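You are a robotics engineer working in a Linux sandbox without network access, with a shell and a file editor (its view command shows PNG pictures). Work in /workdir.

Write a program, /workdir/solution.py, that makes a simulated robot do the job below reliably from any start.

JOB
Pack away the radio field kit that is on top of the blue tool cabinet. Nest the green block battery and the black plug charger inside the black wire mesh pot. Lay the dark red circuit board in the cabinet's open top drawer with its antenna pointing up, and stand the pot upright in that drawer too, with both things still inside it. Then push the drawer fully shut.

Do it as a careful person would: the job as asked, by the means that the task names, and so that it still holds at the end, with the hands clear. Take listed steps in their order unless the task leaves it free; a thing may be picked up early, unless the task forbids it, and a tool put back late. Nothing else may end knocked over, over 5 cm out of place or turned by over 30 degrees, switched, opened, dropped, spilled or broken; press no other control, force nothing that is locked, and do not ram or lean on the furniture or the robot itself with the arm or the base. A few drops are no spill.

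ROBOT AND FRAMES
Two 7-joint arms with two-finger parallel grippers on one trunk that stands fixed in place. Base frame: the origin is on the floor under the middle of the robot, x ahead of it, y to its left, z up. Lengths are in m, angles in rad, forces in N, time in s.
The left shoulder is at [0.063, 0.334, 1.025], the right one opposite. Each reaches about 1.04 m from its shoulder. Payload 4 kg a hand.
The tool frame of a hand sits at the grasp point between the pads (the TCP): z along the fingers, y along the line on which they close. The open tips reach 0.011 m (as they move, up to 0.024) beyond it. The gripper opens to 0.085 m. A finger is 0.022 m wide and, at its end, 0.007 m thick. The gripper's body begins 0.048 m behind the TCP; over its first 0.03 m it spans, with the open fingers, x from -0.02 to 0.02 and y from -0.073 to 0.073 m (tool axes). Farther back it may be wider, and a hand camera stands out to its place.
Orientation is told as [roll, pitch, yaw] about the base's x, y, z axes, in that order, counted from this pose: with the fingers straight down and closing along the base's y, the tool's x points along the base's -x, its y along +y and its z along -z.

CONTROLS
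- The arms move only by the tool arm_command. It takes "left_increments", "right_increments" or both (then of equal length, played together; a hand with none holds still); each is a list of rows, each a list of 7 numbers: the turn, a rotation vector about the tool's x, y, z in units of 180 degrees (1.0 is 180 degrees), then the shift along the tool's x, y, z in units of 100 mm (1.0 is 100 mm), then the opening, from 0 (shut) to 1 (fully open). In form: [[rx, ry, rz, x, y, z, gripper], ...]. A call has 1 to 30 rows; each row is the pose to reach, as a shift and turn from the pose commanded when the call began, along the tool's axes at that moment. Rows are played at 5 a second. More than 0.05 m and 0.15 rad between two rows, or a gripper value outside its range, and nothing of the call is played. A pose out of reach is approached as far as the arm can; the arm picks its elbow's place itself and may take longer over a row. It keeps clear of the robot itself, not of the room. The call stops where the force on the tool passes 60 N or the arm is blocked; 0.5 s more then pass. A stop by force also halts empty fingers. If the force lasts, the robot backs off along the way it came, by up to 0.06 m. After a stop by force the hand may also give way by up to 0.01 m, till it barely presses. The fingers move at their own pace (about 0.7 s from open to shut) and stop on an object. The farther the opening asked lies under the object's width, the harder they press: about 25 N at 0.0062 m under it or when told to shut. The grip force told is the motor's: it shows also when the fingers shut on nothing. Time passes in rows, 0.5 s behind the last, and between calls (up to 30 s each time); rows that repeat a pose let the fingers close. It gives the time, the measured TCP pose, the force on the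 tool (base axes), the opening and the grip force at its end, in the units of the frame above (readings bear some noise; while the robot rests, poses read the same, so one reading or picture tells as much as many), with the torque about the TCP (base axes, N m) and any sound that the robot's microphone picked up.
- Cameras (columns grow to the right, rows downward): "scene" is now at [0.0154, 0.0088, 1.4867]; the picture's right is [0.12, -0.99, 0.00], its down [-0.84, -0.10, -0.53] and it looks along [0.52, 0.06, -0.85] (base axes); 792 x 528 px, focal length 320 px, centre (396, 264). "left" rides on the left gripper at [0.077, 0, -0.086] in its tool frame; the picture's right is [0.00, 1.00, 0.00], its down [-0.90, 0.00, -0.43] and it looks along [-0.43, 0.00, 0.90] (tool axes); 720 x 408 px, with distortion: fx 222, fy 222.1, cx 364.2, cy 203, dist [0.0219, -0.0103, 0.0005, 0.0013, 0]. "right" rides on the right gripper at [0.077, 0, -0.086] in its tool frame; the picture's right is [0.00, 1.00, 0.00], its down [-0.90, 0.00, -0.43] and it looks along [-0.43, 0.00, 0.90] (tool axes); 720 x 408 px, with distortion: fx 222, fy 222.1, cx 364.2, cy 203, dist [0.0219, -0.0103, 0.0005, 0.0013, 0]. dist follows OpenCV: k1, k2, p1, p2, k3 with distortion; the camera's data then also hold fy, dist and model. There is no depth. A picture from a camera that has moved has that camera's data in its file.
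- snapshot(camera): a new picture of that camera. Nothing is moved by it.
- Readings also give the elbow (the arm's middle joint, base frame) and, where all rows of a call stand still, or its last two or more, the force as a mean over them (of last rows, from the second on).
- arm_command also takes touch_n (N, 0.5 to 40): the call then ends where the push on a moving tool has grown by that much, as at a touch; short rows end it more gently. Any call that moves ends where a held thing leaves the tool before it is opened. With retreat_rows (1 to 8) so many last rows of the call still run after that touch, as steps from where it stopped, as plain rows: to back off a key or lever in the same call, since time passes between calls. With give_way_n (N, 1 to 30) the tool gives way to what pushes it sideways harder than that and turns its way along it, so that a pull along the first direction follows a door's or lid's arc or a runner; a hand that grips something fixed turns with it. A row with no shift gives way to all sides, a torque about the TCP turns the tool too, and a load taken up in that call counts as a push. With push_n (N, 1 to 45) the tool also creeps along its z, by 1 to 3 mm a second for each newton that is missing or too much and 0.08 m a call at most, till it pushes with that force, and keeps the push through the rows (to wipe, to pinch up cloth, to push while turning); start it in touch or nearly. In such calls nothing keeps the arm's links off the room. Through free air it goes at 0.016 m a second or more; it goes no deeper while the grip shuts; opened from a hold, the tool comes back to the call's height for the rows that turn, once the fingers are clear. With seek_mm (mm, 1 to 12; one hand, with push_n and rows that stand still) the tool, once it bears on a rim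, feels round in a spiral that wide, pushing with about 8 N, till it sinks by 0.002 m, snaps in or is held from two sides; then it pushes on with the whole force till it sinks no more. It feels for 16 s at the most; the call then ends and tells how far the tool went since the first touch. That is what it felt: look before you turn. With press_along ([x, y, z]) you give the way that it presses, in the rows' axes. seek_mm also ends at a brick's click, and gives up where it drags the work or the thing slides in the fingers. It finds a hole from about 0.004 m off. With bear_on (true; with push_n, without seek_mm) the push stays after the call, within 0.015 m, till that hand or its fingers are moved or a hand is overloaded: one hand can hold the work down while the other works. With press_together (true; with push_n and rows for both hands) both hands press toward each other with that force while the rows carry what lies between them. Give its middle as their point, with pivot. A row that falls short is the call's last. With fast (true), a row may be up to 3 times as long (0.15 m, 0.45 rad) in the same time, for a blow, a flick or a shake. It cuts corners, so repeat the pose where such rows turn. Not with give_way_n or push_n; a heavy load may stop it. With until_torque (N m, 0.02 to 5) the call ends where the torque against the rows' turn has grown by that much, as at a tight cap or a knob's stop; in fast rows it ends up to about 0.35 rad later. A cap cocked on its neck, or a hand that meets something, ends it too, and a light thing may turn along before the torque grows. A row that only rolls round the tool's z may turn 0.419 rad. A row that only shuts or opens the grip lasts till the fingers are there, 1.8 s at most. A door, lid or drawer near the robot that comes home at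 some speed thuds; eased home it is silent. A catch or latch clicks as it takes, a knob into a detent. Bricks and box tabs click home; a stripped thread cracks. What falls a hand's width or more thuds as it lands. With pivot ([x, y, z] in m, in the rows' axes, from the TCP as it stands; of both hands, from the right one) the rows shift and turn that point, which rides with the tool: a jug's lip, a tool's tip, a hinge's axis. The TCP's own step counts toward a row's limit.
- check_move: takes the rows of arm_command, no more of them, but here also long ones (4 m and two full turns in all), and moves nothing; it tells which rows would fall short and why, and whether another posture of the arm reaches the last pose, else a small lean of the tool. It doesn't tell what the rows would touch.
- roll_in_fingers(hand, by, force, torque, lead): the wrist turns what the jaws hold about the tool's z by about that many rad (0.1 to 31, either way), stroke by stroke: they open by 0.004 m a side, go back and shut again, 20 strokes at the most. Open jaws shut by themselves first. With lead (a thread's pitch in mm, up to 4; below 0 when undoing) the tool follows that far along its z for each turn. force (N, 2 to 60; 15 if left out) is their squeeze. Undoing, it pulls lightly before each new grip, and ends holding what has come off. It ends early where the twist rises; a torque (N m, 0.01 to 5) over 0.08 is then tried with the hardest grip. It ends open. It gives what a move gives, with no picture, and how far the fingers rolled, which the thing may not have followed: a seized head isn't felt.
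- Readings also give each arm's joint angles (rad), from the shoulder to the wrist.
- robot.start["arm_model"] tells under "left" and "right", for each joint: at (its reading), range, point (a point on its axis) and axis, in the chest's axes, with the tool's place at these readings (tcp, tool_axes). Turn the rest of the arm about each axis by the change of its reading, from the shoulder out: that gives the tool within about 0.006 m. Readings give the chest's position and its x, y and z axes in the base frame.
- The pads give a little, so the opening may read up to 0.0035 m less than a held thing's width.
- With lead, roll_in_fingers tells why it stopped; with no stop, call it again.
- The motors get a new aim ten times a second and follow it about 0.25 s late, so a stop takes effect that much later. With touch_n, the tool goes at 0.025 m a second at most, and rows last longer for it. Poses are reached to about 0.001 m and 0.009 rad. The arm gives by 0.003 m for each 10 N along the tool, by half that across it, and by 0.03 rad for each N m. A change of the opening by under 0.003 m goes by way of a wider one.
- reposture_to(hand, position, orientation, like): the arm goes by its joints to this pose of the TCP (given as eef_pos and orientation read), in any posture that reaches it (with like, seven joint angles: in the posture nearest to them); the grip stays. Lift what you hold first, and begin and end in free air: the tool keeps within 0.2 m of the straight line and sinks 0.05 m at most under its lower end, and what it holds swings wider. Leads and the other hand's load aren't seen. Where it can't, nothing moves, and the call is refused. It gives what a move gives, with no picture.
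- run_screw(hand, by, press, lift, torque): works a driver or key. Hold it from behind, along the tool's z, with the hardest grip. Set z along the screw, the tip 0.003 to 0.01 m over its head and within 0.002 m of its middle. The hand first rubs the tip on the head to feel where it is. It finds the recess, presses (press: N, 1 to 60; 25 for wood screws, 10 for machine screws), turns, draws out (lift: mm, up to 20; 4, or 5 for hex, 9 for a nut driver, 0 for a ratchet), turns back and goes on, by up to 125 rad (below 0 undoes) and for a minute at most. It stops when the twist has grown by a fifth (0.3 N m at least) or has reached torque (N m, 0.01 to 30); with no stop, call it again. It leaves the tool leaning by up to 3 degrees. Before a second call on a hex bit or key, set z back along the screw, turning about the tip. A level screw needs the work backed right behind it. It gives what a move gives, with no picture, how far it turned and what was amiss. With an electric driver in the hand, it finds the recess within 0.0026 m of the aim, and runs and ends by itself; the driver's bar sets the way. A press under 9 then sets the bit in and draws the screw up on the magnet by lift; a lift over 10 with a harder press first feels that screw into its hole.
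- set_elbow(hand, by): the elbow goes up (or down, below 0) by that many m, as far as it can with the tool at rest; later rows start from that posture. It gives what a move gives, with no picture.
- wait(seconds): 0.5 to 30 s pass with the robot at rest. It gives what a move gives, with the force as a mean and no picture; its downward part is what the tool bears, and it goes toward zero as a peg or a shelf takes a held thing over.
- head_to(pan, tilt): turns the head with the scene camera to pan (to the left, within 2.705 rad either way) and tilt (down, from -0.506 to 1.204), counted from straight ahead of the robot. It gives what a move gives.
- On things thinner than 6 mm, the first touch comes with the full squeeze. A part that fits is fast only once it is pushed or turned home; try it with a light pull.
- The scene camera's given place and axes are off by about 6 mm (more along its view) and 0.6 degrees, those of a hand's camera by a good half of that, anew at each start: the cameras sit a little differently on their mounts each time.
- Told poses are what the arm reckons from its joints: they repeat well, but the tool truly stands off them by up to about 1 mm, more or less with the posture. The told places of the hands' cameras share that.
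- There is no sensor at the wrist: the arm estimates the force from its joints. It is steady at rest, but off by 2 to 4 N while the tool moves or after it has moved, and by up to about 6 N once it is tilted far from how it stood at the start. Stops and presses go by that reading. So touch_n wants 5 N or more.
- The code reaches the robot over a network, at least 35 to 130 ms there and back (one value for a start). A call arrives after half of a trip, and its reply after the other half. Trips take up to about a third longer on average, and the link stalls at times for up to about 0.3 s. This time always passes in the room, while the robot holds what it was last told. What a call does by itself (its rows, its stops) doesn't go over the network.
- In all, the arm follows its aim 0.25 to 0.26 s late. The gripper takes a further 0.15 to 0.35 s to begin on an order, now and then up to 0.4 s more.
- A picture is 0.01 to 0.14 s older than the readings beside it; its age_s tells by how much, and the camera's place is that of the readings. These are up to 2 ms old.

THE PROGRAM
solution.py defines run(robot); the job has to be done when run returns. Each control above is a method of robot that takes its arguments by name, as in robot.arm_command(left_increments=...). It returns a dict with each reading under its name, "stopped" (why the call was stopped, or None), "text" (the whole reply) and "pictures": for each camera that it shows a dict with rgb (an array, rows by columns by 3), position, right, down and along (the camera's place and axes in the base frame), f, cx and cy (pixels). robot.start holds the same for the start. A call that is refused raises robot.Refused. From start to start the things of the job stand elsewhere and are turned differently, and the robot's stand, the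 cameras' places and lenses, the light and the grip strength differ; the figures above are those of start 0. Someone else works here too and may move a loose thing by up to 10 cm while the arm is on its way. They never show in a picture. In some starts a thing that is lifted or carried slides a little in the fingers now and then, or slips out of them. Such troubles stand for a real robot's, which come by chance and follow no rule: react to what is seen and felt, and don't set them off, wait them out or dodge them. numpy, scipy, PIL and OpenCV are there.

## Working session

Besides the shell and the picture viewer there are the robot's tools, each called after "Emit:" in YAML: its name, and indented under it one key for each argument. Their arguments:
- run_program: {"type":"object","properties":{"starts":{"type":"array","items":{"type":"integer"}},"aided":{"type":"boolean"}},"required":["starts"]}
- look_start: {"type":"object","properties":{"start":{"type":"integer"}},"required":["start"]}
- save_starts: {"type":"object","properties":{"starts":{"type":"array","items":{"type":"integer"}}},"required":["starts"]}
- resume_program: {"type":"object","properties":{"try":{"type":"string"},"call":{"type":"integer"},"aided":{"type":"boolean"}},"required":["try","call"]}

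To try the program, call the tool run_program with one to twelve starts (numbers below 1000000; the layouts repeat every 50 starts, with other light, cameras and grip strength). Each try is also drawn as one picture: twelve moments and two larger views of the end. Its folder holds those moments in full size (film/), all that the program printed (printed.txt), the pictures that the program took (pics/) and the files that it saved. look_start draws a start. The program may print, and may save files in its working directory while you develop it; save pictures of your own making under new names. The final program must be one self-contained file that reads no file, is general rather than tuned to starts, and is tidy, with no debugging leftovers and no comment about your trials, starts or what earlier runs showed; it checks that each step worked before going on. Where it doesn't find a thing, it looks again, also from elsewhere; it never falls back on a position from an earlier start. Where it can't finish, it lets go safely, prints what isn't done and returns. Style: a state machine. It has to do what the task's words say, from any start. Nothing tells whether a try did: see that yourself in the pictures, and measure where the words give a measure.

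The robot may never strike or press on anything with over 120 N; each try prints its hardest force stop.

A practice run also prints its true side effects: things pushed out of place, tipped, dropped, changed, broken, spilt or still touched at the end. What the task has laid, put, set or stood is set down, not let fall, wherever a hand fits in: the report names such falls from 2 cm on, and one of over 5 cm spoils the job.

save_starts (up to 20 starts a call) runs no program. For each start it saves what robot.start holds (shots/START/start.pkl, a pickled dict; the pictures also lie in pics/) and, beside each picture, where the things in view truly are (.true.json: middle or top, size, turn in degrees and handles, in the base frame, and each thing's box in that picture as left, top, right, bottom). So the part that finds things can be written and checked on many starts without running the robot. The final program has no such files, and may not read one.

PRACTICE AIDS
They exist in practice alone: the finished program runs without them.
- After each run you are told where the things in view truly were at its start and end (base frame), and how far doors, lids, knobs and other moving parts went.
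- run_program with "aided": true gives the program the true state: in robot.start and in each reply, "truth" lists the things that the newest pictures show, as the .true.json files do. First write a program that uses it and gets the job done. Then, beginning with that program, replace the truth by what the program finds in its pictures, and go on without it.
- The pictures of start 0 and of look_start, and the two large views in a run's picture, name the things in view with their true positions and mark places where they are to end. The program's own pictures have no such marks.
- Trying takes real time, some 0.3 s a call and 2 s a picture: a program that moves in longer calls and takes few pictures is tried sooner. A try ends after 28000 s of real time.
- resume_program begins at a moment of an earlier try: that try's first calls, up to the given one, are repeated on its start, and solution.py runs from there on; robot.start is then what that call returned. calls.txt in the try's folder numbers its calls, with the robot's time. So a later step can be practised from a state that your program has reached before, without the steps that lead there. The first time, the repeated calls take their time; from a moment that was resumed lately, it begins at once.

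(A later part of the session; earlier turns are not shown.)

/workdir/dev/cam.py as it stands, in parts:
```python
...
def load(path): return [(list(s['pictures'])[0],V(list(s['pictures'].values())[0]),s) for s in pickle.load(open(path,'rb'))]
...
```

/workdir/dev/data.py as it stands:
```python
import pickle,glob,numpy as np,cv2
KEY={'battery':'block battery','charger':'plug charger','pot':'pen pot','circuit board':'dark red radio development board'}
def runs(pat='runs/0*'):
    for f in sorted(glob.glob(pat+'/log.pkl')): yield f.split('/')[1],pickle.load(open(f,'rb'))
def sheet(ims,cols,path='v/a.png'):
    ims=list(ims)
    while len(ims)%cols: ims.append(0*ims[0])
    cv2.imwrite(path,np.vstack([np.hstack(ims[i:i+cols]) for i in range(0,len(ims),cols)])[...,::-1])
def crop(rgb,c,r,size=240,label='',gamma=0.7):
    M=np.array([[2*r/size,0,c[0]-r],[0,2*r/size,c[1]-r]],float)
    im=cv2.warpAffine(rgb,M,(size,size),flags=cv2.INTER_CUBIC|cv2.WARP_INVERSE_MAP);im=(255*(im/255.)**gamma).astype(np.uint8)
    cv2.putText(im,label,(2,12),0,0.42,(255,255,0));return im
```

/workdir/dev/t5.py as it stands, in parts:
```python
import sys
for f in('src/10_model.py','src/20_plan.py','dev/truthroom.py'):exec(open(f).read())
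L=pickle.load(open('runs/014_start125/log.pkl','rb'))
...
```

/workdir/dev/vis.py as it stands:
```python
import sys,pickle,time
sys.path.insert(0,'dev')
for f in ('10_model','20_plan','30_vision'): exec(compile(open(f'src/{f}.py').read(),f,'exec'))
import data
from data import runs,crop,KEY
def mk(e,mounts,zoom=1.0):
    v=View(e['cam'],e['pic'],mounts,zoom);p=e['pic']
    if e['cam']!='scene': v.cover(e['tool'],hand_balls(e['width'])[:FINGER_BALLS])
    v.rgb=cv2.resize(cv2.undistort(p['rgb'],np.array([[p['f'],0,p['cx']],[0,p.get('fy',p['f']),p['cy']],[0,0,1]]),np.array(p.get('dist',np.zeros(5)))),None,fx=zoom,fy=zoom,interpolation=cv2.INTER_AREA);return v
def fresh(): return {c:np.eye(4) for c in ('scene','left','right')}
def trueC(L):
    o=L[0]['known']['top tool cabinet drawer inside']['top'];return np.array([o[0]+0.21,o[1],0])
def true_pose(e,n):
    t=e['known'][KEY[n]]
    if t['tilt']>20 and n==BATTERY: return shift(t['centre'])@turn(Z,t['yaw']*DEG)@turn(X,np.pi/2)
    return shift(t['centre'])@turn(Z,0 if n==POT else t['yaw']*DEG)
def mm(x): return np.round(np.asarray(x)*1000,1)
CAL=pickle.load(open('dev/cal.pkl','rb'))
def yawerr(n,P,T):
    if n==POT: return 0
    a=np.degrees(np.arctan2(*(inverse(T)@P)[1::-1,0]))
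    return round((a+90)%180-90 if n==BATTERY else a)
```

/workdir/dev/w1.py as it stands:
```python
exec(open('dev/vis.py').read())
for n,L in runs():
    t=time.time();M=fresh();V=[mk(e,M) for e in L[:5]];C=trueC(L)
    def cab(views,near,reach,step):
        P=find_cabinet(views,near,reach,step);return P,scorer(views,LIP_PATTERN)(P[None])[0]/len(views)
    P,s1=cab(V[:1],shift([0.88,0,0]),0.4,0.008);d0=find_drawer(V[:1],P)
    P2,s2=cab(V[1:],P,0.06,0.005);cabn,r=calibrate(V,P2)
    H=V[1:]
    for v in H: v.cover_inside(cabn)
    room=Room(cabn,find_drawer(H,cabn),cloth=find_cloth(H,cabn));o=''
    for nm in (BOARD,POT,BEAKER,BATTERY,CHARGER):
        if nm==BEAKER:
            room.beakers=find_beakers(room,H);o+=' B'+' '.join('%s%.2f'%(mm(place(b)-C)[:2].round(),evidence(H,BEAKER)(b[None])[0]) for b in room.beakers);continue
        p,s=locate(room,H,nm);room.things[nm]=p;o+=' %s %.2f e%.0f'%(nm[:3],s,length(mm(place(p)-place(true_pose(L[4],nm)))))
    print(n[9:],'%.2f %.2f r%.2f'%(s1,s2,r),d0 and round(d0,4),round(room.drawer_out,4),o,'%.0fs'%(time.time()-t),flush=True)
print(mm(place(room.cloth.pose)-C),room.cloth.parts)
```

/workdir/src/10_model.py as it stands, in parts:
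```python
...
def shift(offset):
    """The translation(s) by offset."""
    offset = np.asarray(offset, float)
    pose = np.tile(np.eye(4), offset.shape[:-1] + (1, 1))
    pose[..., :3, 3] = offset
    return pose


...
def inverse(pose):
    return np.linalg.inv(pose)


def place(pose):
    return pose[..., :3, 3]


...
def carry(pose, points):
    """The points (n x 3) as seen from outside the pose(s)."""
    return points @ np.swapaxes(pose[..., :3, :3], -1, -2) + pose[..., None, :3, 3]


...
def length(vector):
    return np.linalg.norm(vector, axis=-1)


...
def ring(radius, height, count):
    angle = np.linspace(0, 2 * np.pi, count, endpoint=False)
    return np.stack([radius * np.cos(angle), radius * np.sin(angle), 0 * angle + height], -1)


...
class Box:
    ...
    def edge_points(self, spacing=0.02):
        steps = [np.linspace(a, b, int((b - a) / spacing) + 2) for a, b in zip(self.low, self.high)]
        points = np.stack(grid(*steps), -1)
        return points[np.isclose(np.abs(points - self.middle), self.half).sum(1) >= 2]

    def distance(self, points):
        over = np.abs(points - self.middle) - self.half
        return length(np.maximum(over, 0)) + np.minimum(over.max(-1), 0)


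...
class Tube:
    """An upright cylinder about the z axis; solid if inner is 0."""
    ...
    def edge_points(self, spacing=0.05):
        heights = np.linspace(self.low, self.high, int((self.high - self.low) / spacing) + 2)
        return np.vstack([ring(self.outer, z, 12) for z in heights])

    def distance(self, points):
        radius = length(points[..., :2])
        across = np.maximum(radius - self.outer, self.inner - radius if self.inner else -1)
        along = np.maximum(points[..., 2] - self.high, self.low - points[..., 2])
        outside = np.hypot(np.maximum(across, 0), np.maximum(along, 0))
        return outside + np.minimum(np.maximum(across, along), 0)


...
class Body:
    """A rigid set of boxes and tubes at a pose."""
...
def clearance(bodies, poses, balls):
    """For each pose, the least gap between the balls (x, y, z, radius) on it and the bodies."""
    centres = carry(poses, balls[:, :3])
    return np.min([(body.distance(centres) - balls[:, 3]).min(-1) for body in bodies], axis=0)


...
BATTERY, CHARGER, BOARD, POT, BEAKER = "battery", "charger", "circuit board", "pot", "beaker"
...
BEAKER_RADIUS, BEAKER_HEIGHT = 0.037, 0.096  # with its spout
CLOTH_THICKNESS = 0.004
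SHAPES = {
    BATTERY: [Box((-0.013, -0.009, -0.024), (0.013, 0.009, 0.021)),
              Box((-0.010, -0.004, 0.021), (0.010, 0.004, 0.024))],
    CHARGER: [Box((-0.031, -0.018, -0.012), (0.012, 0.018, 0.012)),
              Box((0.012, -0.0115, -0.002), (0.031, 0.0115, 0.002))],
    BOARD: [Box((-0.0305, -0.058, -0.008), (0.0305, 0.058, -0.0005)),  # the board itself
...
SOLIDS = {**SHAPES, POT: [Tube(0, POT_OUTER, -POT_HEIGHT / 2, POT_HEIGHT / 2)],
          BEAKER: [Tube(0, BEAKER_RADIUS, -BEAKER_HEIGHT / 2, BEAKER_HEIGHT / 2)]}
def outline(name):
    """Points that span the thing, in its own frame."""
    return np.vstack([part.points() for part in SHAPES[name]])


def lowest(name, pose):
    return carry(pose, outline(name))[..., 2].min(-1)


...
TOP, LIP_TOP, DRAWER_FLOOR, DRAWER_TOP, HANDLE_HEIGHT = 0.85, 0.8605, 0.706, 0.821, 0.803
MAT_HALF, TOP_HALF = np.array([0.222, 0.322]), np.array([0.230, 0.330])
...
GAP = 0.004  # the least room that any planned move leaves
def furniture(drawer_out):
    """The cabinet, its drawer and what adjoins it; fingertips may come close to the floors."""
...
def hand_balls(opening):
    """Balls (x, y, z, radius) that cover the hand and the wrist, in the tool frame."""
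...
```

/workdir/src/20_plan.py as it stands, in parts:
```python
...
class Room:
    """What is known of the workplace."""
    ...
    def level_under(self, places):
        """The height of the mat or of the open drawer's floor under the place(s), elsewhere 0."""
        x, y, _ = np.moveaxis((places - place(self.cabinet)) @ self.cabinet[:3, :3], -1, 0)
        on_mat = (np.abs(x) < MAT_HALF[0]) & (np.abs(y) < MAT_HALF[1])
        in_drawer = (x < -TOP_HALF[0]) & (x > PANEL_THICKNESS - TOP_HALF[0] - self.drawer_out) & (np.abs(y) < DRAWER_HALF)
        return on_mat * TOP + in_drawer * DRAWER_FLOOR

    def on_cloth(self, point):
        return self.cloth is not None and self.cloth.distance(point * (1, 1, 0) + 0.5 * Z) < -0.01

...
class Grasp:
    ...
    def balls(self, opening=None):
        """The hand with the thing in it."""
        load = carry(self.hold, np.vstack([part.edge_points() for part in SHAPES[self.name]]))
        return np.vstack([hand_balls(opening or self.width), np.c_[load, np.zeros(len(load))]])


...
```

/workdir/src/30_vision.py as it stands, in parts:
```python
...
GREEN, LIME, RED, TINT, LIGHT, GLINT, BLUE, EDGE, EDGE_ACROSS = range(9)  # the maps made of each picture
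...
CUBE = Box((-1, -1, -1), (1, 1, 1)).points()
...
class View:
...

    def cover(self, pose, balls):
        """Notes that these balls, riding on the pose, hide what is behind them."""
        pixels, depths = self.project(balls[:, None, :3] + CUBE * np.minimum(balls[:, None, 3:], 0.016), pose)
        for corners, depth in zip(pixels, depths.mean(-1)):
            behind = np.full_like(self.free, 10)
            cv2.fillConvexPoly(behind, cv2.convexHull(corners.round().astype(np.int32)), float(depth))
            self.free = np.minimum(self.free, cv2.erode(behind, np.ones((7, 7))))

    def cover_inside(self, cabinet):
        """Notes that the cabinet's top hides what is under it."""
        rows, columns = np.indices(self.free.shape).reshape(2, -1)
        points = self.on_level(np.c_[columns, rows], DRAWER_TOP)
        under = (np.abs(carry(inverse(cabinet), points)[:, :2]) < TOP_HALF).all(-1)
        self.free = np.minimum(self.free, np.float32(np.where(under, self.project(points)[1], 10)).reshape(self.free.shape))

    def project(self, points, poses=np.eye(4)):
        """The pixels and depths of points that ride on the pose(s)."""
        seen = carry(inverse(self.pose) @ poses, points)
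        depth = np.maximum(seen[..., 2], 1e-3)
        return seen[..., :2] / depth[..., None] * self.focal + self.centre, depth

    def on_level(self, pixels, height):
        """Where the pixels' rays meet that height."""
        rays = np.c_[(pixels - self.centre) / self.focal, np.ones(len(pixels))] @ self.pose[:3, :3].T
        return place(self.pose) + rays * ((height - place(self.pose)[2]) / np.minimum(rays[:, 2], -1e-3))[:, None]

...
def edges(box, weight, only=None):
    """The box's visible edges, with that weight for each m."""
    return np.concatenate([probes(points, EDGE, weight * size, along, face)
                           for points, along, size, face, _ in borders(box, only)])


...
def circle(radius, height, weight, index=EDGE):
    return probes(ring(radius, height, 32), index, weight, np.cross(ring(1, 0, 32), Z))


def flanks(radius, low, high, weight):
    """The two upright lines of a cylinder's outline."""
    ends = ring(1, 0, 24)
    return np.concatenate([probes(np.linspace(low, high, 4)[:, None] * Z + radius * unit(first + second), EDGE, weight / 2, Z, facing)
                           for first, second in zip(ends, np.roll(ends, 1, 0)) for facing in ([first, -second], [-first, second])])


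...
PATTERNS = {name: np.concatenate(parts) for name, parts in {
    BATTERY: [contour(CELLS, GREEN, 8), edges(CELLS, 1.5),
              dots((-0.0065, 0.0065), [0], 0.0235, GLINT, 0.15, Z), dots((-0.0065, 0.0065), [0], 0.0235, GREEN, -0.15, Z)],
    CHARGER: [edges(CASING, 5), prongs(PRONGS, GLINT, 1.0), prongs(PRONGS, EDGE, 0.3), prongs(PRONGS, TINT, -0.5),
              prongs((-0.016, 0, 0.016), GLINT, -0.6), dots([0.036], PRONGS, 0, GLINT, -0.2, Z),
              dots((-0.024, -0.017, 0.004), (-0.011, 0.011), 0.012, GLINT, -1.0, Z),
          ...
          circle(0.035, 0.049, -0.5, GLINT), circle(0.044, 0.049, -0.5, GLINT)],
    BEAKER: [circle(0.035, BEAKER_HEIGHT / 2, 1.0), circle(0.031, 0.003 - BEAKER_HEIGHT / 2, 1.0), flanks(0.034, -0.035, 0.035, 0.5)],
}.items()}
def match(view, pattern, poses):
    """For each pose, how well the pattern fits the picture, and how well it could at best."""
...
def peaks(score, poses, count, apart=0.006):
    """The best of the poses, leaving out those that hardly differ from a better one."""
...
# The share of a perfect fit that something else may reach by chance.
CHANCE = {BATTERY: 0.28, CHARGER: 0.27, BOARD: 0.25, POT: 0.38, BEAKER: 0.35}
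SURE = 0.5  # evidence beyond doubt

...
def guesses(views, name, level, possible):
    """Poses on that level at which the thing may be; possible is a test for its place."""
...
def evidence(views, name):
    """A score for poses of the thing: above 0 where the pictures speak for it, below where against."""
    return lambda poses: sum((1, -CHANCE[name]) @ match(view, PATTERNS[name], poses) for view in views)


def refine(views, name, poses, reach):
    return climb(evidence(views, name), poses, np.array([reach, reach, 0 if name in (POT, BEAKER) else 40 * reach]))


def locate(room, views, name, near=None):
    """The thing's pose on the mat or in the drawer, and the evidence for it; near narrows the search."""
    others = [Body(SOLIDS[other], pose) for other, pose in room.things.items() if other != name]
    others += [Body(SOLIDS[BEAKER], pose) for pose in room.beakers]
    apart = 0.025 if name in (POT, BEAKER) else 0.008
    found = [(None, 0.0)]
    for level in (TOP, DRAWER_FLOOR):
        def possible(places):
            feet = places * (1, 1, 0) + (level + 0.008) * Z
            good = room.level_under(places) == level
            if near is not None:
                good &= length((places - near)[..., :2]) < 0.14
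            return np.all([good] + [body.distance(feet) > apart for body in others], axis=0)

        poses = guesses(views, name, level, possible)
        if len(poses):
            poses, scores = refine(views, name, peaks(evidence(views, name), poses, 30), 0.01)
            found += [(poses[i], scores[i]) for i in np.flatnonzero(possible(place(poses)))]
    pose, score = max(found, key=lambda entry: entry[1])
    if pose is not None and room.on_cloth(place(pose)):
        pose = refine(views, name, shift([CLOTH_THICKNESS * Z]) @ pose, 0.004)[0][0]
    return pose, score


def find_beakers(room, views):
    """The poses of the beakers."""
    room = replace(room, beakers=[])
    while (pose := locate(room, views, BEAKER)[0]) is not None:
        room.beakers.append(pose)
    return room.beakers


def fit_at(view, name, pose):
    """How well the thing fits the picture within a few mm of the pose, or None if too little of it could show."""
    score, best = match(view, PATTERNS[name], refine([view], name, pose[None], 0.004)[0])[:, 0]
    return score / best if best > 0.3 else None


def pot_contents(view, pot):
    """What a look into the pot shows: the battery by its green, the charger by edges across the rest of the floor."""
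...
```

```bash
cd /workdir && python3 - <<'E'
def sub(path, pairs):
    s=open(path).read()
    for a,b in pairs:
        assert s.count(a)==1,(path,a,s.count(a))
        s=s.replace(a,b)
    open(path,'w').write(s)
sub('src/30_vision.py',[
('''circle(0.031, 0.003 - BEAKER_HEIGHT / 2, 1.0), flanks(0.034, -0.035, 0.035, 0.5)],''','''circle(0.031, -0.045, 1.0), flanks(0.034, -0.035, 0.035, 0.5),
             circle(0.015, -0.045, 1.0, LIGHT), circle(0.041, -0.045, -1.0, LIGHT), circle(0.024, -0.045, -1.0, TINT)],'''),
('BEAKER: 0.35}','BEAKER: 0.24}'),
('for level in (TOP, DRAWER_FLOOR):','for level in [TOP] if name == BEAKER else [TOP, DRAWER_FLOOR]:'),
])
E
cat > dev/sub.py <<'E'
def sub(path, pairs):
    s=open(path).read()
    for a,b in pairs:
        assert s.count(a)==1,(path,a,s.count(a))
        s=s.replace(a,b)
    open(path,'w').write(s)
E
cat > dev/w3.py <<'E'
exec(open('dev/vis.py').read())
from collections import defaultdict
R=defaultdict(list)
for n,L in runs():
    cab,M=CAL[n];C=trueC(L)
    for i,e in enumerate(L):
        kind=e['stack'][0] if e['stack'][1]!='nest' else 'nest'
        if kind not in('reach','carry','nest'): continue
        room=Room(cab,0.2,beakers=[shift(C+(x,0.197,TOP+BEAKER_HEIGHT/2)) for x in (-0.027,0.113)])
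        room.things={k:true_pose(e,k) for k in (BOARD,POT)}
        name=e['name'] if kind=='reach' else POT;T=true_pose(e,name)
        v=mk(e,M,0.75 if kind!='nest' else 1)
        if kind=='reach':
            f=fit_at(v,name,T);g=[fit_at(v,name,shift(d)@T) for d in 0.03*ring(1,0,3)]
            R['ready '+name].append((f if f is not None else np.nan,max([x for x in g if x is not None],default=np.nan)))
            continue
        if kind=='carry':
            v.cover(e['tool']@e['hold'],np.array([[*b.middle+d*b.half*0.5,0.009] for b in SHAPES[e['name']][:1] for d in CUBE]))
        p,s=locate(room,[v],POT,near=place(T))
        R[kind].append((s,np.nan if p is None else length(mm(place(p)-place(T))),fit_at(v,POT,T) or np.nan))
        if kind=='nest': print(n[9:],e['name'][:3],sorted(x[:3] for x in pot_contents(v,p)),end='; ')
print()
for k,r in R.items(): print(k,len(r),np.isnan(r).sum(0));print(np.round(np.nanpercentile(r,[0,10,50,90,100],axis=0),2).T)
E
python3 dev/w3.py
```

```text
0 bat ['bat']; 0 cha ['bat', 'cha']; 26 bat ['bat']; 26 cha ['bat', 'cha']; 28 bat ['bat']; 28 cha ['bat', 'cha']; 3 bat ['bat']; 3 cha ['bat', 'cha']; 32 bat ['bat']; 32 cha ['bat', 'cha']; 9 bat ['bat']; 9 cha ['bat', 'cha']; 162 bat ['bat']; 162 cha ['bat', 'cha']; 213 bat ['bat']; 213 cha ['bat', 'cha']; 251 bat ['bat']; 251 cha ['bat', 'cha']; 322 bat ['bat']; 322 cha ['bat', 'cha']; 386 bat ['bat']; 386 cha ['bat', 'cha']; 429 bat ['bat']; 429 cha ['cha']; 469 bat ['bat']; 469 cha ['bat', 'cha']; 530 bat ['bat']; 530 cha ['bat', 'cha']; 567 bat ['bat']; 567 cha ['bat', 'cha']; 608 bat ['bat']; 608 cha ['bat', 'cha']; 73 bat ['bat']; 73 cha ['bat', 'cha']; 
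ready battery 25 [0 0]
[[0.5  0.63 0.69 0.73 0.76]
 [0.02 0.02 0.08 0.19 0.34]]
carry 36 [0 0 1]
[[ 0.1   0.2   0.48  0.74  0.92]
 [ 0.22  0.52  1.93  2.91 32.95]
 [ 0.51  0.59  0.65  0.77  0.87]]
nest 34 [0 0 0]
[[0.41 0.69 0.97 1.26 1.41]
 [0.61 0.81 1.54 2.35 3.22]
 [0.52 0.61 0.7  0.8  0.85]]
ready charger 28 [0 0]
[[ 0.18  0.45  0.76  0.92  0.94]
 [-0.01  0.03  0.11  0.26  0.37]]
ready circuit board 17 [0 0]
[[0.49 0.54 0.61 0.68 0.69]
 [0.05 0.1  0.13 0.15 0.15]]
ready pot 19 [0 0]
[[0.51 0.59 0.71 0.84 0.9 ]
 [0.04 0.05 0.11 0.14 0.2 ]]
```

```bash
cd /workdir && cat > dev/w4.py <<'E'
exec(open('dev/vis.py').read())
from collections import defaultdict
R=defaultdict(list)
for n,L in runs():
    cab,M=CAL[n];C=trueC(L);H=[mk(e,M) for e in L[1:5]]
    for v in H:v.cover_inside(cab)
    for name in (BATTERY,CHARGER,BOARD,POT):
        room=Room(cab,0.2,beakers=[shift(C+(x,0.197,TOP+BEAKER_HEIGHT/2)) for x in (-0.027,0.113)])
        room.things={k:true_pose(L[4],k) for k in {BATTERY:(BOARD,POT),CHARGER:(BOARD,POT,BATTERY),BOARD:(),POT:(BOARD,)}[name]}
        if name in(BOARD,POT): room.beakers=[]
        T=true_pose(L[4],name);P=refine(H,name,T[None],0.005)[0]
        s,b=sum(match(v,PATTERNS[name],P) for v in H)[:,0]
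        room.things['x']=T;SOLIDS['x']=[Tube(0,0.045 if name!=BOARD else 0.07,-1,1)]
        F,f=locate(room,H,name)
        fb=sum(match(v,PATTERNS[name],F[None]) for v in H)[1,0] if F is not None else np.nan
        R[name].append((s-CHANCE[name]*b,b,s/b,f,fb))
for k,r in R.items(): print(k,'evid best q | false evid best');print(np.round(np.nanpercentile(r,[0,10,50,90,100],axis=0),2).T)
E
python3 dev/w4.py
```

```text
battery evid best q | false evid best
[[1.08 1.16 1.63 1.87 2.2 ]
 [5.39 6.11 7.28 8.12 8.14]
 [0.41 0.43 0.51 0.56 0.59]
 [0.   0.   0.   0.   0.  ]
 [ nan  nan  nan  nan  nan]]
charger evid best q | false evid best
[[ 2.24  2.34  3.8   4.84  5.85]
 [ 6.3   7.02  9.35 11.74 11.78]
 [ 0.55  0.58  0.68  0.75  0.77]
 [ 0.35  0.61  1.35  1.77  1.92]
 [ 1.66  1.77  2.78  3.72  9.18]]
circuit board evid best q | false evid best
[[ 2.39  2.62  3.34  3.68  4.21]
 [11.4  12.11 13.42 15.61 15.69]
 [ 0.4   0.43  0.5   0.54  0.57]
 [ 0.    0.    0.    0.    0.  ]
 [  nan   nan   nan   nan   nan]]
pot evid best q | false evid best
[[ 1.67  2.15  3.14  3.83  4.22]
 [ 7.45  8.26  9.72 11.25 11.35]
 [ 0.57  0.6   0.7   0.78  0.85]
 [ 0.    0.    0.    0.    0.  ]
 [  nan   nan   nan   nan   nan]]
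numpy/lib/_nanfunctions_impl.py:1617: RuntimeWarning: All-NaN slice encountered
  return fnb._ureduce(a,
```

```bash
cd /workdir && cat > dev/w5.py <<'E'
exec(open('dev/vis.py').read())
ims=[]
for n,L in runs():
    cab,M=CAL[n];C=trueC(L);H=[mk(e,M) for e in L[1:5]]
    for v in H:v.cover_inside(cab)
    name=CHARGER
    room=Room(cab,0.2,beakers=[shift(C+(x,0.197,TOP+BEAKER_HEIGHT/2)) for x in (-0.027,0.113)])
    room.things={k:true_pose(L[4],k) for k in (BOARD,POT,BATTERY)}
    T=true_pose(L[4],name)
    room.things['x']=T;SOLIDS['x']=[Tube(0,0.045,-1,1)]
    F,f=locate(room,H,name)
    print(n[9:],round(f,2),mm(place(F)-C).round(),np.round(F[2,:3]),[np.round(match(v,PATTERNS[name],F[None])[:,0].astype(float),1).tolist() for v in H])
    for v in H:
        c,d=v.project(place(F)[None]);im=v.rgb.copy()
        for p in v.project(outline(name),F)[0]: cv2.circle(im,p.round().astype(int).tolist(),0,(255,0,0),-1)
        ims.append(crop(im,c[0],0.07*222/d[0],130,n[9:]))
data.sheet(ims,12)
E
python3 dev/w5.py
```

```text
0 1.49 [-235.  287.  724.] [0. 1. 0.] [[1.7, 1.3], [0.0, 0.0], [0.2, 0.3], [0.0, 0.0]]
23 0.58 [-241.  260.  718.] [0. 0. 1.] [[0.9, 1.4], [0.2, 0.2], [0.2, 0.8], [0.0, 0.3]]
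26 0.85 [-240.  290.  718.] [0. 0. 1.] [[0.9, 0.7], [0.2, 0.2], [0.1, 0.8], [0.1, 0.1]]
28 1.61 [-249.  264.  718.] [0. 0. 1.] [[1.6, 1.6], [0.2, 0.2], [0.4, 1.4], [0.2, 0.2]]
3 1.62 [-242.  284.  718.] [0. 0. 1.] [[1.5, 1.2], [0.2, 0.2], [0.4, 0.9], [0.1, 0.1]]
32 1.92 [-248.  273.  718.] [0. 0. 1.] [[1.7, 1.7], [0.2, 0.2], [0.7, 1.2], [0.3, 0.2]]
9 1.35 [-237.  286.  718.] [0. 0. 1.] [[1.4, 1.4], [0.3, 0.4], [0.4, 1.2], [0.1, 0.3]]
125 1.7 [-243.  286.  718.] [0. 0. 1.] [[1.9, 1.5], [0.1, 0.1], [0.1, 0.8], [0.2, 0.2]]
162 0.64 [-256.  265.  737.] [1. 0. 0.] [[0.8, 0.8], [0.0, 0.0], [0.6, 2.4], [0.1, 0.1]]
213 1.54 [-239.  286.  718.] [0. 0. 1.] [[1.6, 1.5], [0.3, 0.2], [0.2, 0.8], [0.2, 0.2]]
251 0.96 [-248.  289.  718.] [0. 0. 1.] [[-0.1, 0.5], [0.2, 0.2], [1.4, 1.2], [0.1, 0.4]]
322 1.29 [-198. -234.  862.] [0. 0. 1.] [[1.6, 2.9], [1.5, 3.0], [0.0, 0.0], [0.8, 3.2]]
386 0.76 [-238.  262.  718.] [0. 0. 1.] [[1.2, 1.7], [0.2, 0.2], [0.2, 1.1], [0.1, 0.3]]
429 1.89 [-241.  290.  718.] [0. 0. 1.] [[1.5, 1.4], [0.3, 0.4], [0.9, 1.2], [0.1, 0.4]]
469 1.74 [-240.  286.  718.] [0. 0. 1.] [[1.7, 1.4], [0.2, 0.2], [0.3, 0.8], [0.2, 0.2]]
530 0.62 [-258.  272.  718.] [0. 0. 1.] [[0.5, 1.4], [0.2, 0.2], [0.9, 2.4], [0.2, 0.2]]
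567 0.35 [-230.  228.  724.] [0. 1. 0.] [[0.6, 0.6], [0.0, 0.0], [0.2, 1.1], [0.0, 0.0]]
608 1.51 [-250.  270.  718.] [0. 0. 1.] [[1.5, 1.7], [0.2, 0.2], [0.6, 1.5], [0.2, 0.2]]
73 0.88 [-239.  287.  718.] [0. 0. 1.] [[0.5, 0.5], [0.2, 0.2], [0.5, 0.8], [0.1, 0.3]]
```

View /workdir/v/a.png

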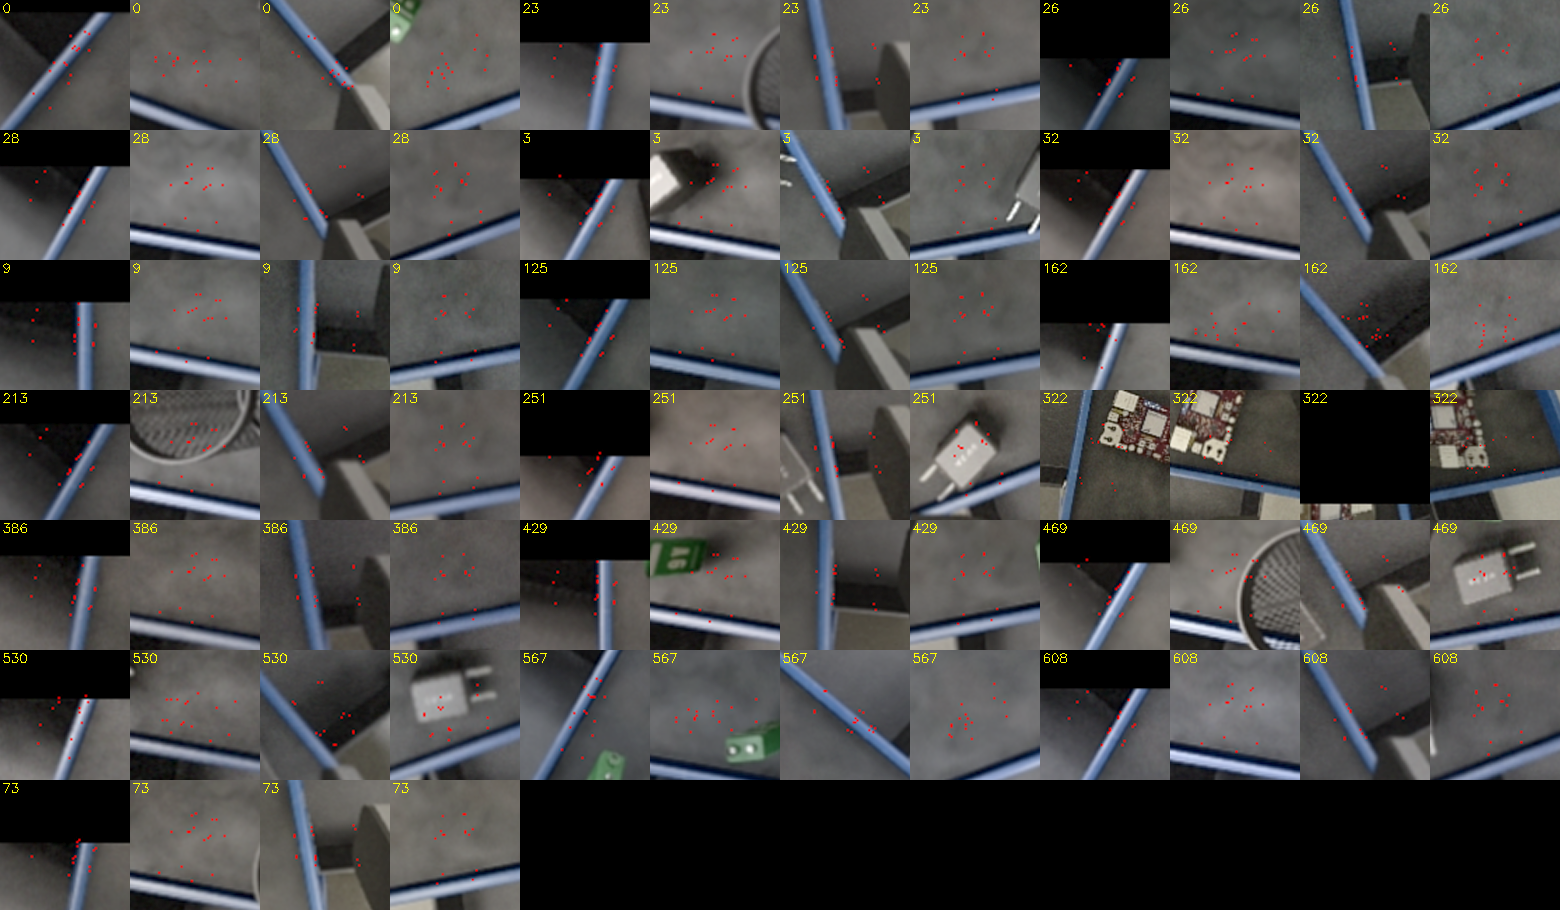

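```bash
cd /workdir && python3 - <<'E'
exec(open('dev/sub.py').read())
s=open('src/30_vision.py').read()
a=s.index('        rows, columns = np.indices(self.free.shape)');b=s.index('    def project(self')
s=s[:a]+'''        pixels = np.stack(np.indices(self.free.shape)[::-1], -1).reshape(-1, 2)
        upper, lower = self.on_level(pixels, LIP_TOP), self.on_level(pixels, DRAWER_TOP)
        under = (np.abs(carry(inverse(cabinet), np.array([upper, lower]))[..., :2]) < TOP_HALF + GAP).all(-1).any(0)
        depth = np.where(under, self.project(lower)[1], 10)
        self.free = np.minimum(self.free, np.float32(depth).reshape(self.free.shape))

'''+s[b:]
a=s.index('def locate(');b=s.index('def find_beakers')
s=s[:a]+'''def locate(room, views, name, near=None):
    """The thing's pose on the mat or in the drawer, or None, and how sure that is; near narrows the search."""
    others = [Body(SOLIDS[other], pose) for other, pose in room.things.items() if other != name]
    others += [Body(SOLIDS[BEAKER], pose) for pose in room.beakers]
    solids = others + [Body(furniture(room.drawer_out), room.cabinet)]
    found = [(None, 0.0)]
    for level in [TOP] if name == BEAKER else [TOP, DRAWER_FLOOR]:
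        def possible(places):
            feet = places * (1, 1, 0) + (level + 0.008) * Z
            good = room.level_under(places) == level
            if near is not None:
                good &= length((places - near)[..., :2]) < 0.14
            return np.all([good] + [body.distance(feet) > 0.008 for body in others], axis=0)

        poses = guesses(views, name, level, possible)
        if len(poses):
            poses, scores = refine(views, name, peaks(evidence(views, name), poses, 30), 0.01)
            free = possible(place(poses)) & (clearance(solids, poses, specks(name)) > -0.005)
            found += zip(poses[free], scores[free])
    pose, score = max(found, key=lambda entry: entry[1])
    if pose is None:
        return None, 0.0
    if room.on_cloth(place(pose)):
        pose = refine(views, name, shift([CLOTH_THICKNESS * Z]) @ pose, 0.004)[0][0]
    return pose, score / (1 + sum(match(view, PATTERNS[name], pose[None])[1, 0] for view in views))


'''+s[b:]
s=s.replace('SURE = 0.5  # evidence beyond doubt','SURE = 0.1  # a fit that is better than chance by this share is beyond doubt')
open('src/30_vision.py','w').write(s)
sub('src/10_model.py',[('''def lowest(name''','''def specks(name):
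    """Balls of no size along the thing's edges."""
    points = np.vstack([part.edge_points() for part in SOLIDS[name]])
    return np.c_[points, np.zeros(len(points))]


def lowest(name''')])
sub('src/20_plan.py',[('''        load = carry(self.hold, np.vstack([part.edge_points() for part in SHAPES[self.name]]))
        return np.vstack([hand_balls(opening or self.width), np.c_[load, np.zeros(len(load))]])''',
'''        load = specks(self.name)
        load[:, :3] = carry(self.hold, load[:, :3])
        return np.vstack([hand_balls(opening or self.width), load])''')])
s=open('dev/w5.py').read()
s=s.replace("F,f=locate(room,H,name)\n","F,f=locate(room,H,name)\n    if F is None: continue\n")
open('dev/w5.py','w').write(s)
E
python3 dev/w5.py > /tmp/a.txt & python3 dev/w1.py; wait; cat /tmp/a.txt
```

```text
0 0.54 0.85 r0.19 0.184 0.2015  cir 0.20 e2 pot 0.23 e1 B[115. 196.]2.71 [-25. 196.]2.49 bat 0.24 e1 cha 0.46 e0 11s
23 0.77 0.83 r0.20 0.185 0.2005  cir 0.16 e0 pot 0.20 e1 B[112. 198.]2.65 [-30. 199.]1.11 bat 0.12 e1 cha 0.32 e2 13s
26 0.60 0.90 r0.21 0.185 0.2  cir 0.28 e1 pot 0.36 e1 B[112. 198.]4.11 [-27. 200.]2.92 bat 0.26 e1 cha 0.39 e2 11s
28 0.76 0.56 r0.21 0.197 0.2  cir 0.26 e1 pot 0.32 e0 B[114. 198.]2.59 [-28. 197.]2.44 bat 0.21 e1 cha 0.24 e3 12s
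3 0.50 0.92 r0.20 0.1755 0.1995  cir 0.22 e0 pot 0.29 e2 B[-29. 198.]2.58 [111. 198.]2.05 bat 0.20 e1 cha 0.33 e3 19s
32 0.53 0.72 r0.23 0.1835 0.1995  cir 0.21 e2 pot 0.25 e0 B[114. 196.]2.25 [-27. 196.]2.20 bat 0.20 e1 cha 0.41 e1 17s
9 0.55 1.15 r0.20 0.2055 0.2  cir 0.24 e1 pot 0.34 e0 B[115. 197.]3.37 [-26. 198.]2.07 bat 0.16 e1 cha 0.38 e1 11s
125 0.74 0.94 r0.20 0.1945 0.2005  cir 0.25 e1 pot 0.32 e2 B[111. 197.]2.86 [-30. 196.]2.26 bat 0.18 e3 cha 0.37 e2 10s
162 0.68 0.94 r0.22 0.1955 0.2005  cir 0.18 e3 pot 0.21 e2 B[112. 196.]2.51 [-29. 200.]1.29 bat 0.12 e1 cha 0.27 e2 9s
213 0.58 0.77 r0.23 0.194 0.2005  cir 0.23 e3 pot 0.31 e1 B[113. 194.]2.78 [-28. 196.]2.14 bat 0.20 e1 cha 0.33 e2 9s
251 0.67 0.86 r0.20 0.188 0.2005  cir 0.25 e2 pot 0.28 e1 B[113. 195.]3.13 [-28. 196.]1.67 bat 0.20 e1 cha 0.39 e0 9s
322 0.86 0.72 r0.20 0.1945 0.2  cir 0.28 e0 pot 0.43 e1 B[115. 196.]3.88 [-26. 196.]2.29 bat 0.25 e1 cha 0.42 e1 9s
386 0.59 0.75 r0.21 0.187 0.2  cir 0.18 e1 pot 0.17 e1 B[113. 196.]3.32 [-27. 196.]1.58 bat 0.13 e1 cha 0.27 e1 10s
429 0.52 0.83 r0.20 0.1875 0.1995  cir 0.27 e1 pot 0.33 e2 B[112. 198.]3.52 [-29. 198.]2.65 bat 0.25 e2 cha 0.42 e2 10s
469 0.49 0.82 r0.20 0.183 0.2  cir 0.25 e1 pot 0.38 e1 B[-27. 198.]2.53 [112. 196.]2.51 bat 0.21 e1 cha 0.43 e2 9s
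530 0.64 0.75 r0.21 0.1885 0.2  cir 0.19 e1 pot 0.29 e1 B[116. 195.]2.58 [-25. 196.]1.75 bat 0.15 e1 cha 0.37 e2 9s
567 0.68 0.78 r0.22 0.1885 0.2015  cir 0.14 e1 pot 0.28 e1 B[115. 195.]3.09 [-26. 195.]2.09 bat 0.20 e1 cha 0.35 e1 8s
608 0.51 1.07 r0.20 0.1825 0.201  cir 0.24 e2 pot 0.36 e2 B[113. 196.]2.48 [-28. 195.]2.34 bat 0.17 e1 cha 0.40 e1 9s
73 0.66 0.86 r0.21 0.1905 0.2005  cir 0.23 e2 pot 0.29 e2 B[113. 197.]3.22 [-28. 197.]1.52 bat 0.19 e1 cha 0.38 e1 9s
[  43.9 -122.1    0. ] [Box(low=(-0.15262435376644135, -0.11499881744384766, 0), high=(0.15262435376644135, 0.11499881744384766, 0.8485))]
0 0.14 [-261.  271.  724.] [0. 1. 0.] [[0.8, 1.4], [0.0, 0.0], [0.3, 1.0], [0.0, 0.0]]
23 0.22 [-242. -272.  724.] [0. 1. 0.] [[0.2, 0.7], [0.0, 0.0], [1.0, 1.3], [0.0, 0.0]]
26 0.2 [-243.  272.  724.] [0. 1. 0.] [[0.7, 0.8], [0.0, 0.0], [0.2, 0.7], [0.0, 0.0]]
28 0.09 [-196. -246.  862.] [0. 0. 1.] [[1.3, 2.5], [1.4, 3.1], [-0.0, 0.0], [0.6, 3.3]]
3 0.13 [-245.  268.  724.] [0. 1. 0.] [[0.6, 1.0], [0.0, 0.0], [0.4, 1.1], [0.0, 0.0]]
32 0.25 [-252.  261.  724.] [0. 1. 0.] [[1.3, 1.4], [0.0, 0.0], [0.2, 1.0], [0.0, 0.0]]
9 0.14 [-241.  270.  724.] [0. 1. 0.] [[0.9, 1.5], [0.0, 0.0], [0.2, 1.0], [0.0, 0.0]]
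125 0.22 [-247.  276.  724.] [0. 1. 0.] [[1.1, 1.3], [0.0, 0.0], [0.2, 0.9], [0.0, 0.0]]
162 0.03 [-180. -138.  862.] [0. 0. 1.] [[0.7, 2.1], [0.7, 3.0], [1.1, 3.1], [0.9, 3.2]]
213 0.22 [-248.  280.  737.] [1. 0. 0.] [[1.0, 1.2], [0.0, 0.0], [0.2, 0.7], [0.0, 0.0]]
251 0.01 [-244. -272.  724.] [0. 1. 0.] [[0.1, 0.9], [0.0, 0.0], [0.3, 0.7], [0.0, 0.0]]
322 0.13 [-198. -234.  862.] [0. 0. 1.] [[1.6, 2.9], [1.5, 3.0], [0.0, 0.0], [0.8, 3.2]]
386 0.06 [-199. -222.  862.] [0. 0. 1.] [[1.4, 2.9], [1.2, 3.0], [0.0, 0.0], [0.5, 3.2]]
429 0.23 [-244.  273.  724.] [0. 1. 0.] [[1.1, 1.6], [0.0, 0.0], [0.5, 1.1], [0.0, 0.0]]
469 0.14 [-213.    7.  868.] [0. 1. 0.] [[1.1, 2.2], [0.0, 0.0], [1.2, 2.9], [0.0, 0.0]]
530 0.21 [-232. -263.  737.] [1. 0. 0.] [[0.0, 0.0], [0.0, 0.0], [0.6, 0.9], [0.0, 0.0]]
567 0.04 [-232. -176.  724.] [0. 1. 0.] [[0.0, 0.0], [0.0, 0.0], [0.1, 0.3], [0.0, 0.0]]
608 0.1 [-254.  268.  718.] [0. 0. 1.] [[0.9, 1.4], [0.0, 0.0], [0.2, 1.1], [0.0, 0.0]]
73 0.05 [-153. -135.  862.] [0. 0. 1.] [[0.4, 2.6], [1.2, 2.5], [0.5, 2.8], [1.6, 3.2]]
```

View /workdir/v/a.png

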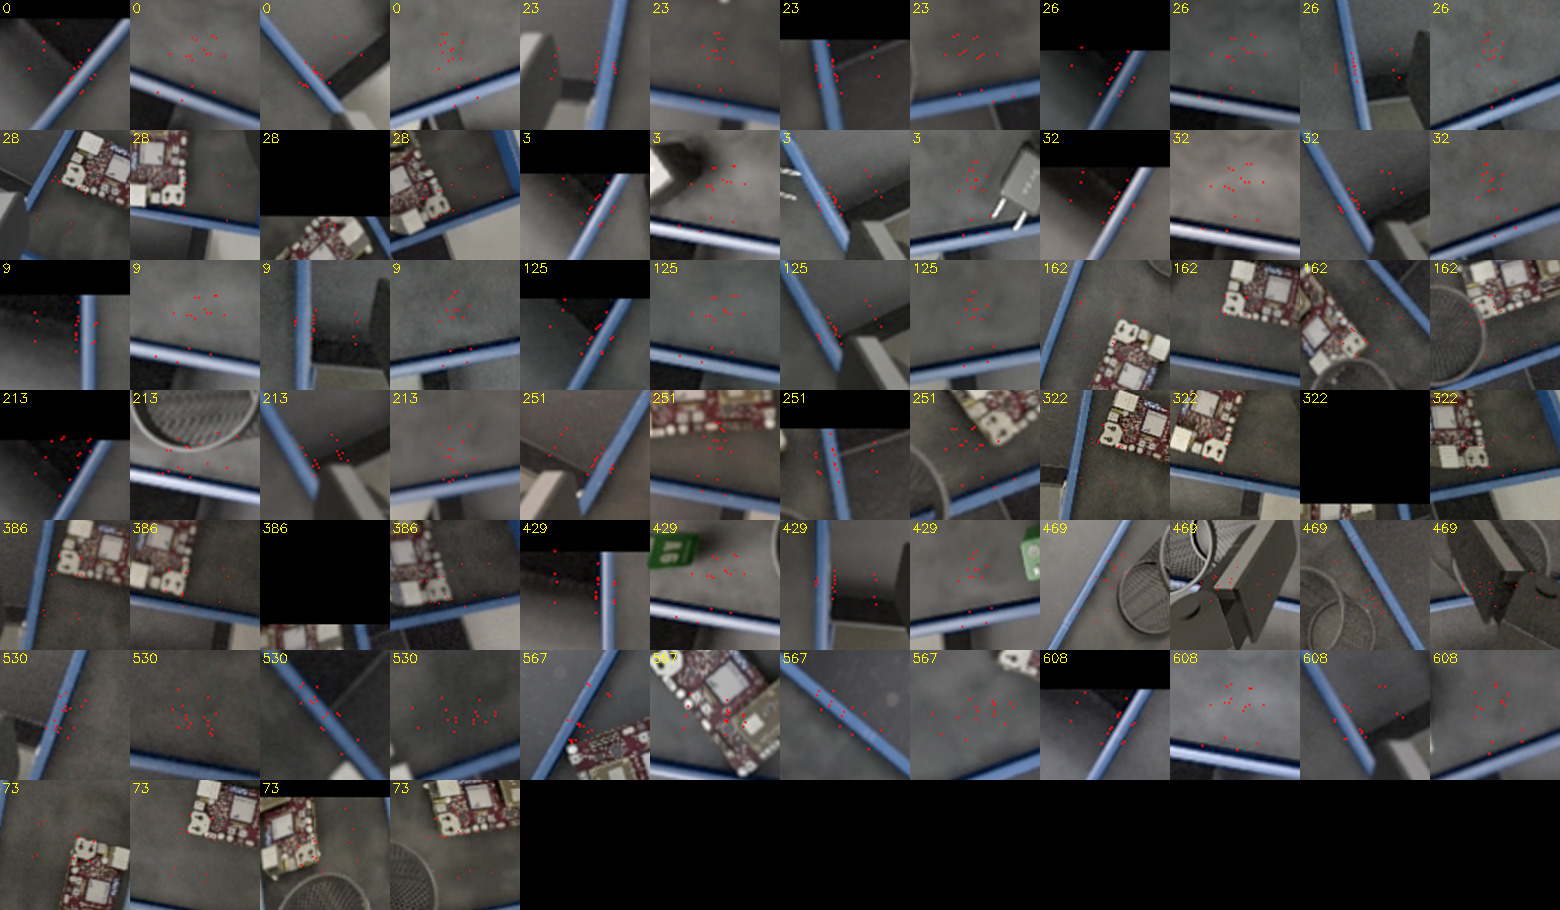

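```bash
cd /workdir && python3 - <<'E'
exec(open('dev/sub.py').read())
sub('src/30_vision.py',[
('''        depth = np.where(under, self.project(lower)[1], 10)
        self.free = np.minimum(self.free, np.float32(depth).reshape(self.free.shape))
''','''        self.limit(np.where(under, self.project(lower)[1], 10).reshape(self.free.shape))
'''),
('''            self.free = np.minimum(self.free, cv2.erode(behind, np.ones((7, 7))))
''','''            self.limit(behind)
'''),
('''    def cover(self, pose''','''    def limit(self, depths):
        self.free = np.minimum(self.free, cv2.erode(np.float32(depths), np.ones((7, 7))))

    def cover(self, pose'''),
('CHARGER: 0.27','CHARGER: 0.33'),
])
E
python3 dev/w5.py
```

```text
23 0.04 [-245. -272.  724.] [0. 1. 0.] [[0.1, 0.6], [0.0, 0.0], [0.4, 0.6], [0.0, 0.0]]
26 0.08 [-264.  278.  724.] [0. 1. 0.] [[0.2, 0.2], [0.0, 0.0], [0.3, 0.6], [0.0, 0.0]]
28 0.04 [-196. -246.  862.] [0. 0. 1.] [[1.3, 2.5], [1.4, 3.1], [-0.0, 0.0], [0.6, 3.3]]
3 0.03 [-241.  276.  724.] [0. 1. 0.] [[0.1, 0.2], [0.0, 0.0], [0.2, 0.7], [0.0, 0.0]]
32 0.05 [-234.  278.  724.] [0. 1. 0.] [[0.3, 0.6], [0.0, 0.0], [0.0, 0.0], [0.0, 0.0]]
9 0.02 [-212.   18.  868.] [0. 1. 0.] [[1.2, 2.9], [0.0, 0.0], [0.7, 2.5], [0.0, 0.0]]
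125 0.04 [-214.   35.  881.] [1. 0. 0.] [[1.2, 2.8], [0.0, 0.0], [1.0, 2.6], [-0.1, 0.1]]
162 0.03 [-233.  257.  724.] [0. 1. 0.] [[0.0, 0.0], [0.0, 0.0], [0.0, 0.0], [0.0, 0.0]]
213 0.01 [-215.   10.  868.] [0. 1. 0.] [[0.9, 2.2], [0.0, 0.0], [0.9, 2.9], [0.0, 0.0]]
322 0.07 [-198. -234.  862.] [0. 0. 1.] [[1.6, 2.9], [1.5, 3.0], [0.0, 0.0], [0.8, 3.2]]
386 0.02 [-212.  -23.  881.] [1. 0. 0.] [[0.9, 2.6], [0.0, 0.0], [1.0, 2.8], [0.0, 0.0]]
429 0.03 [-137. -282.  862.] [0. 0. 1.] [[0.9, 2.9], [0.8, 1.6], [0.0, 0.0], [1.2, 3.3]]
469 0.09 [-213.    7.  868.] [0. 1. 0.] [[1.1, 2.2], [0.0, 0.0], [1.2, 2.9], [0.0, 0.0]]
530 0.13 [-241.  -78.  737.] [1. 0. 0.] [[0.0, 0.0], [0.0, 0.0], [0.3, 0.5], [0.0, 0.0]]
608 0.0 [-212.   45.  868.] [0. 1. 0.] [[0.7, 2.3], [-0.0, 0.1], [0.9, 2.5], [0.0, 0.0]]
73 0.15 [-245.  281.  724.] [0. 1. 0.] [[0.2, 0.2], [0.0, 0.0], [0.3, 0.5], [0.0, 0.0]]
```

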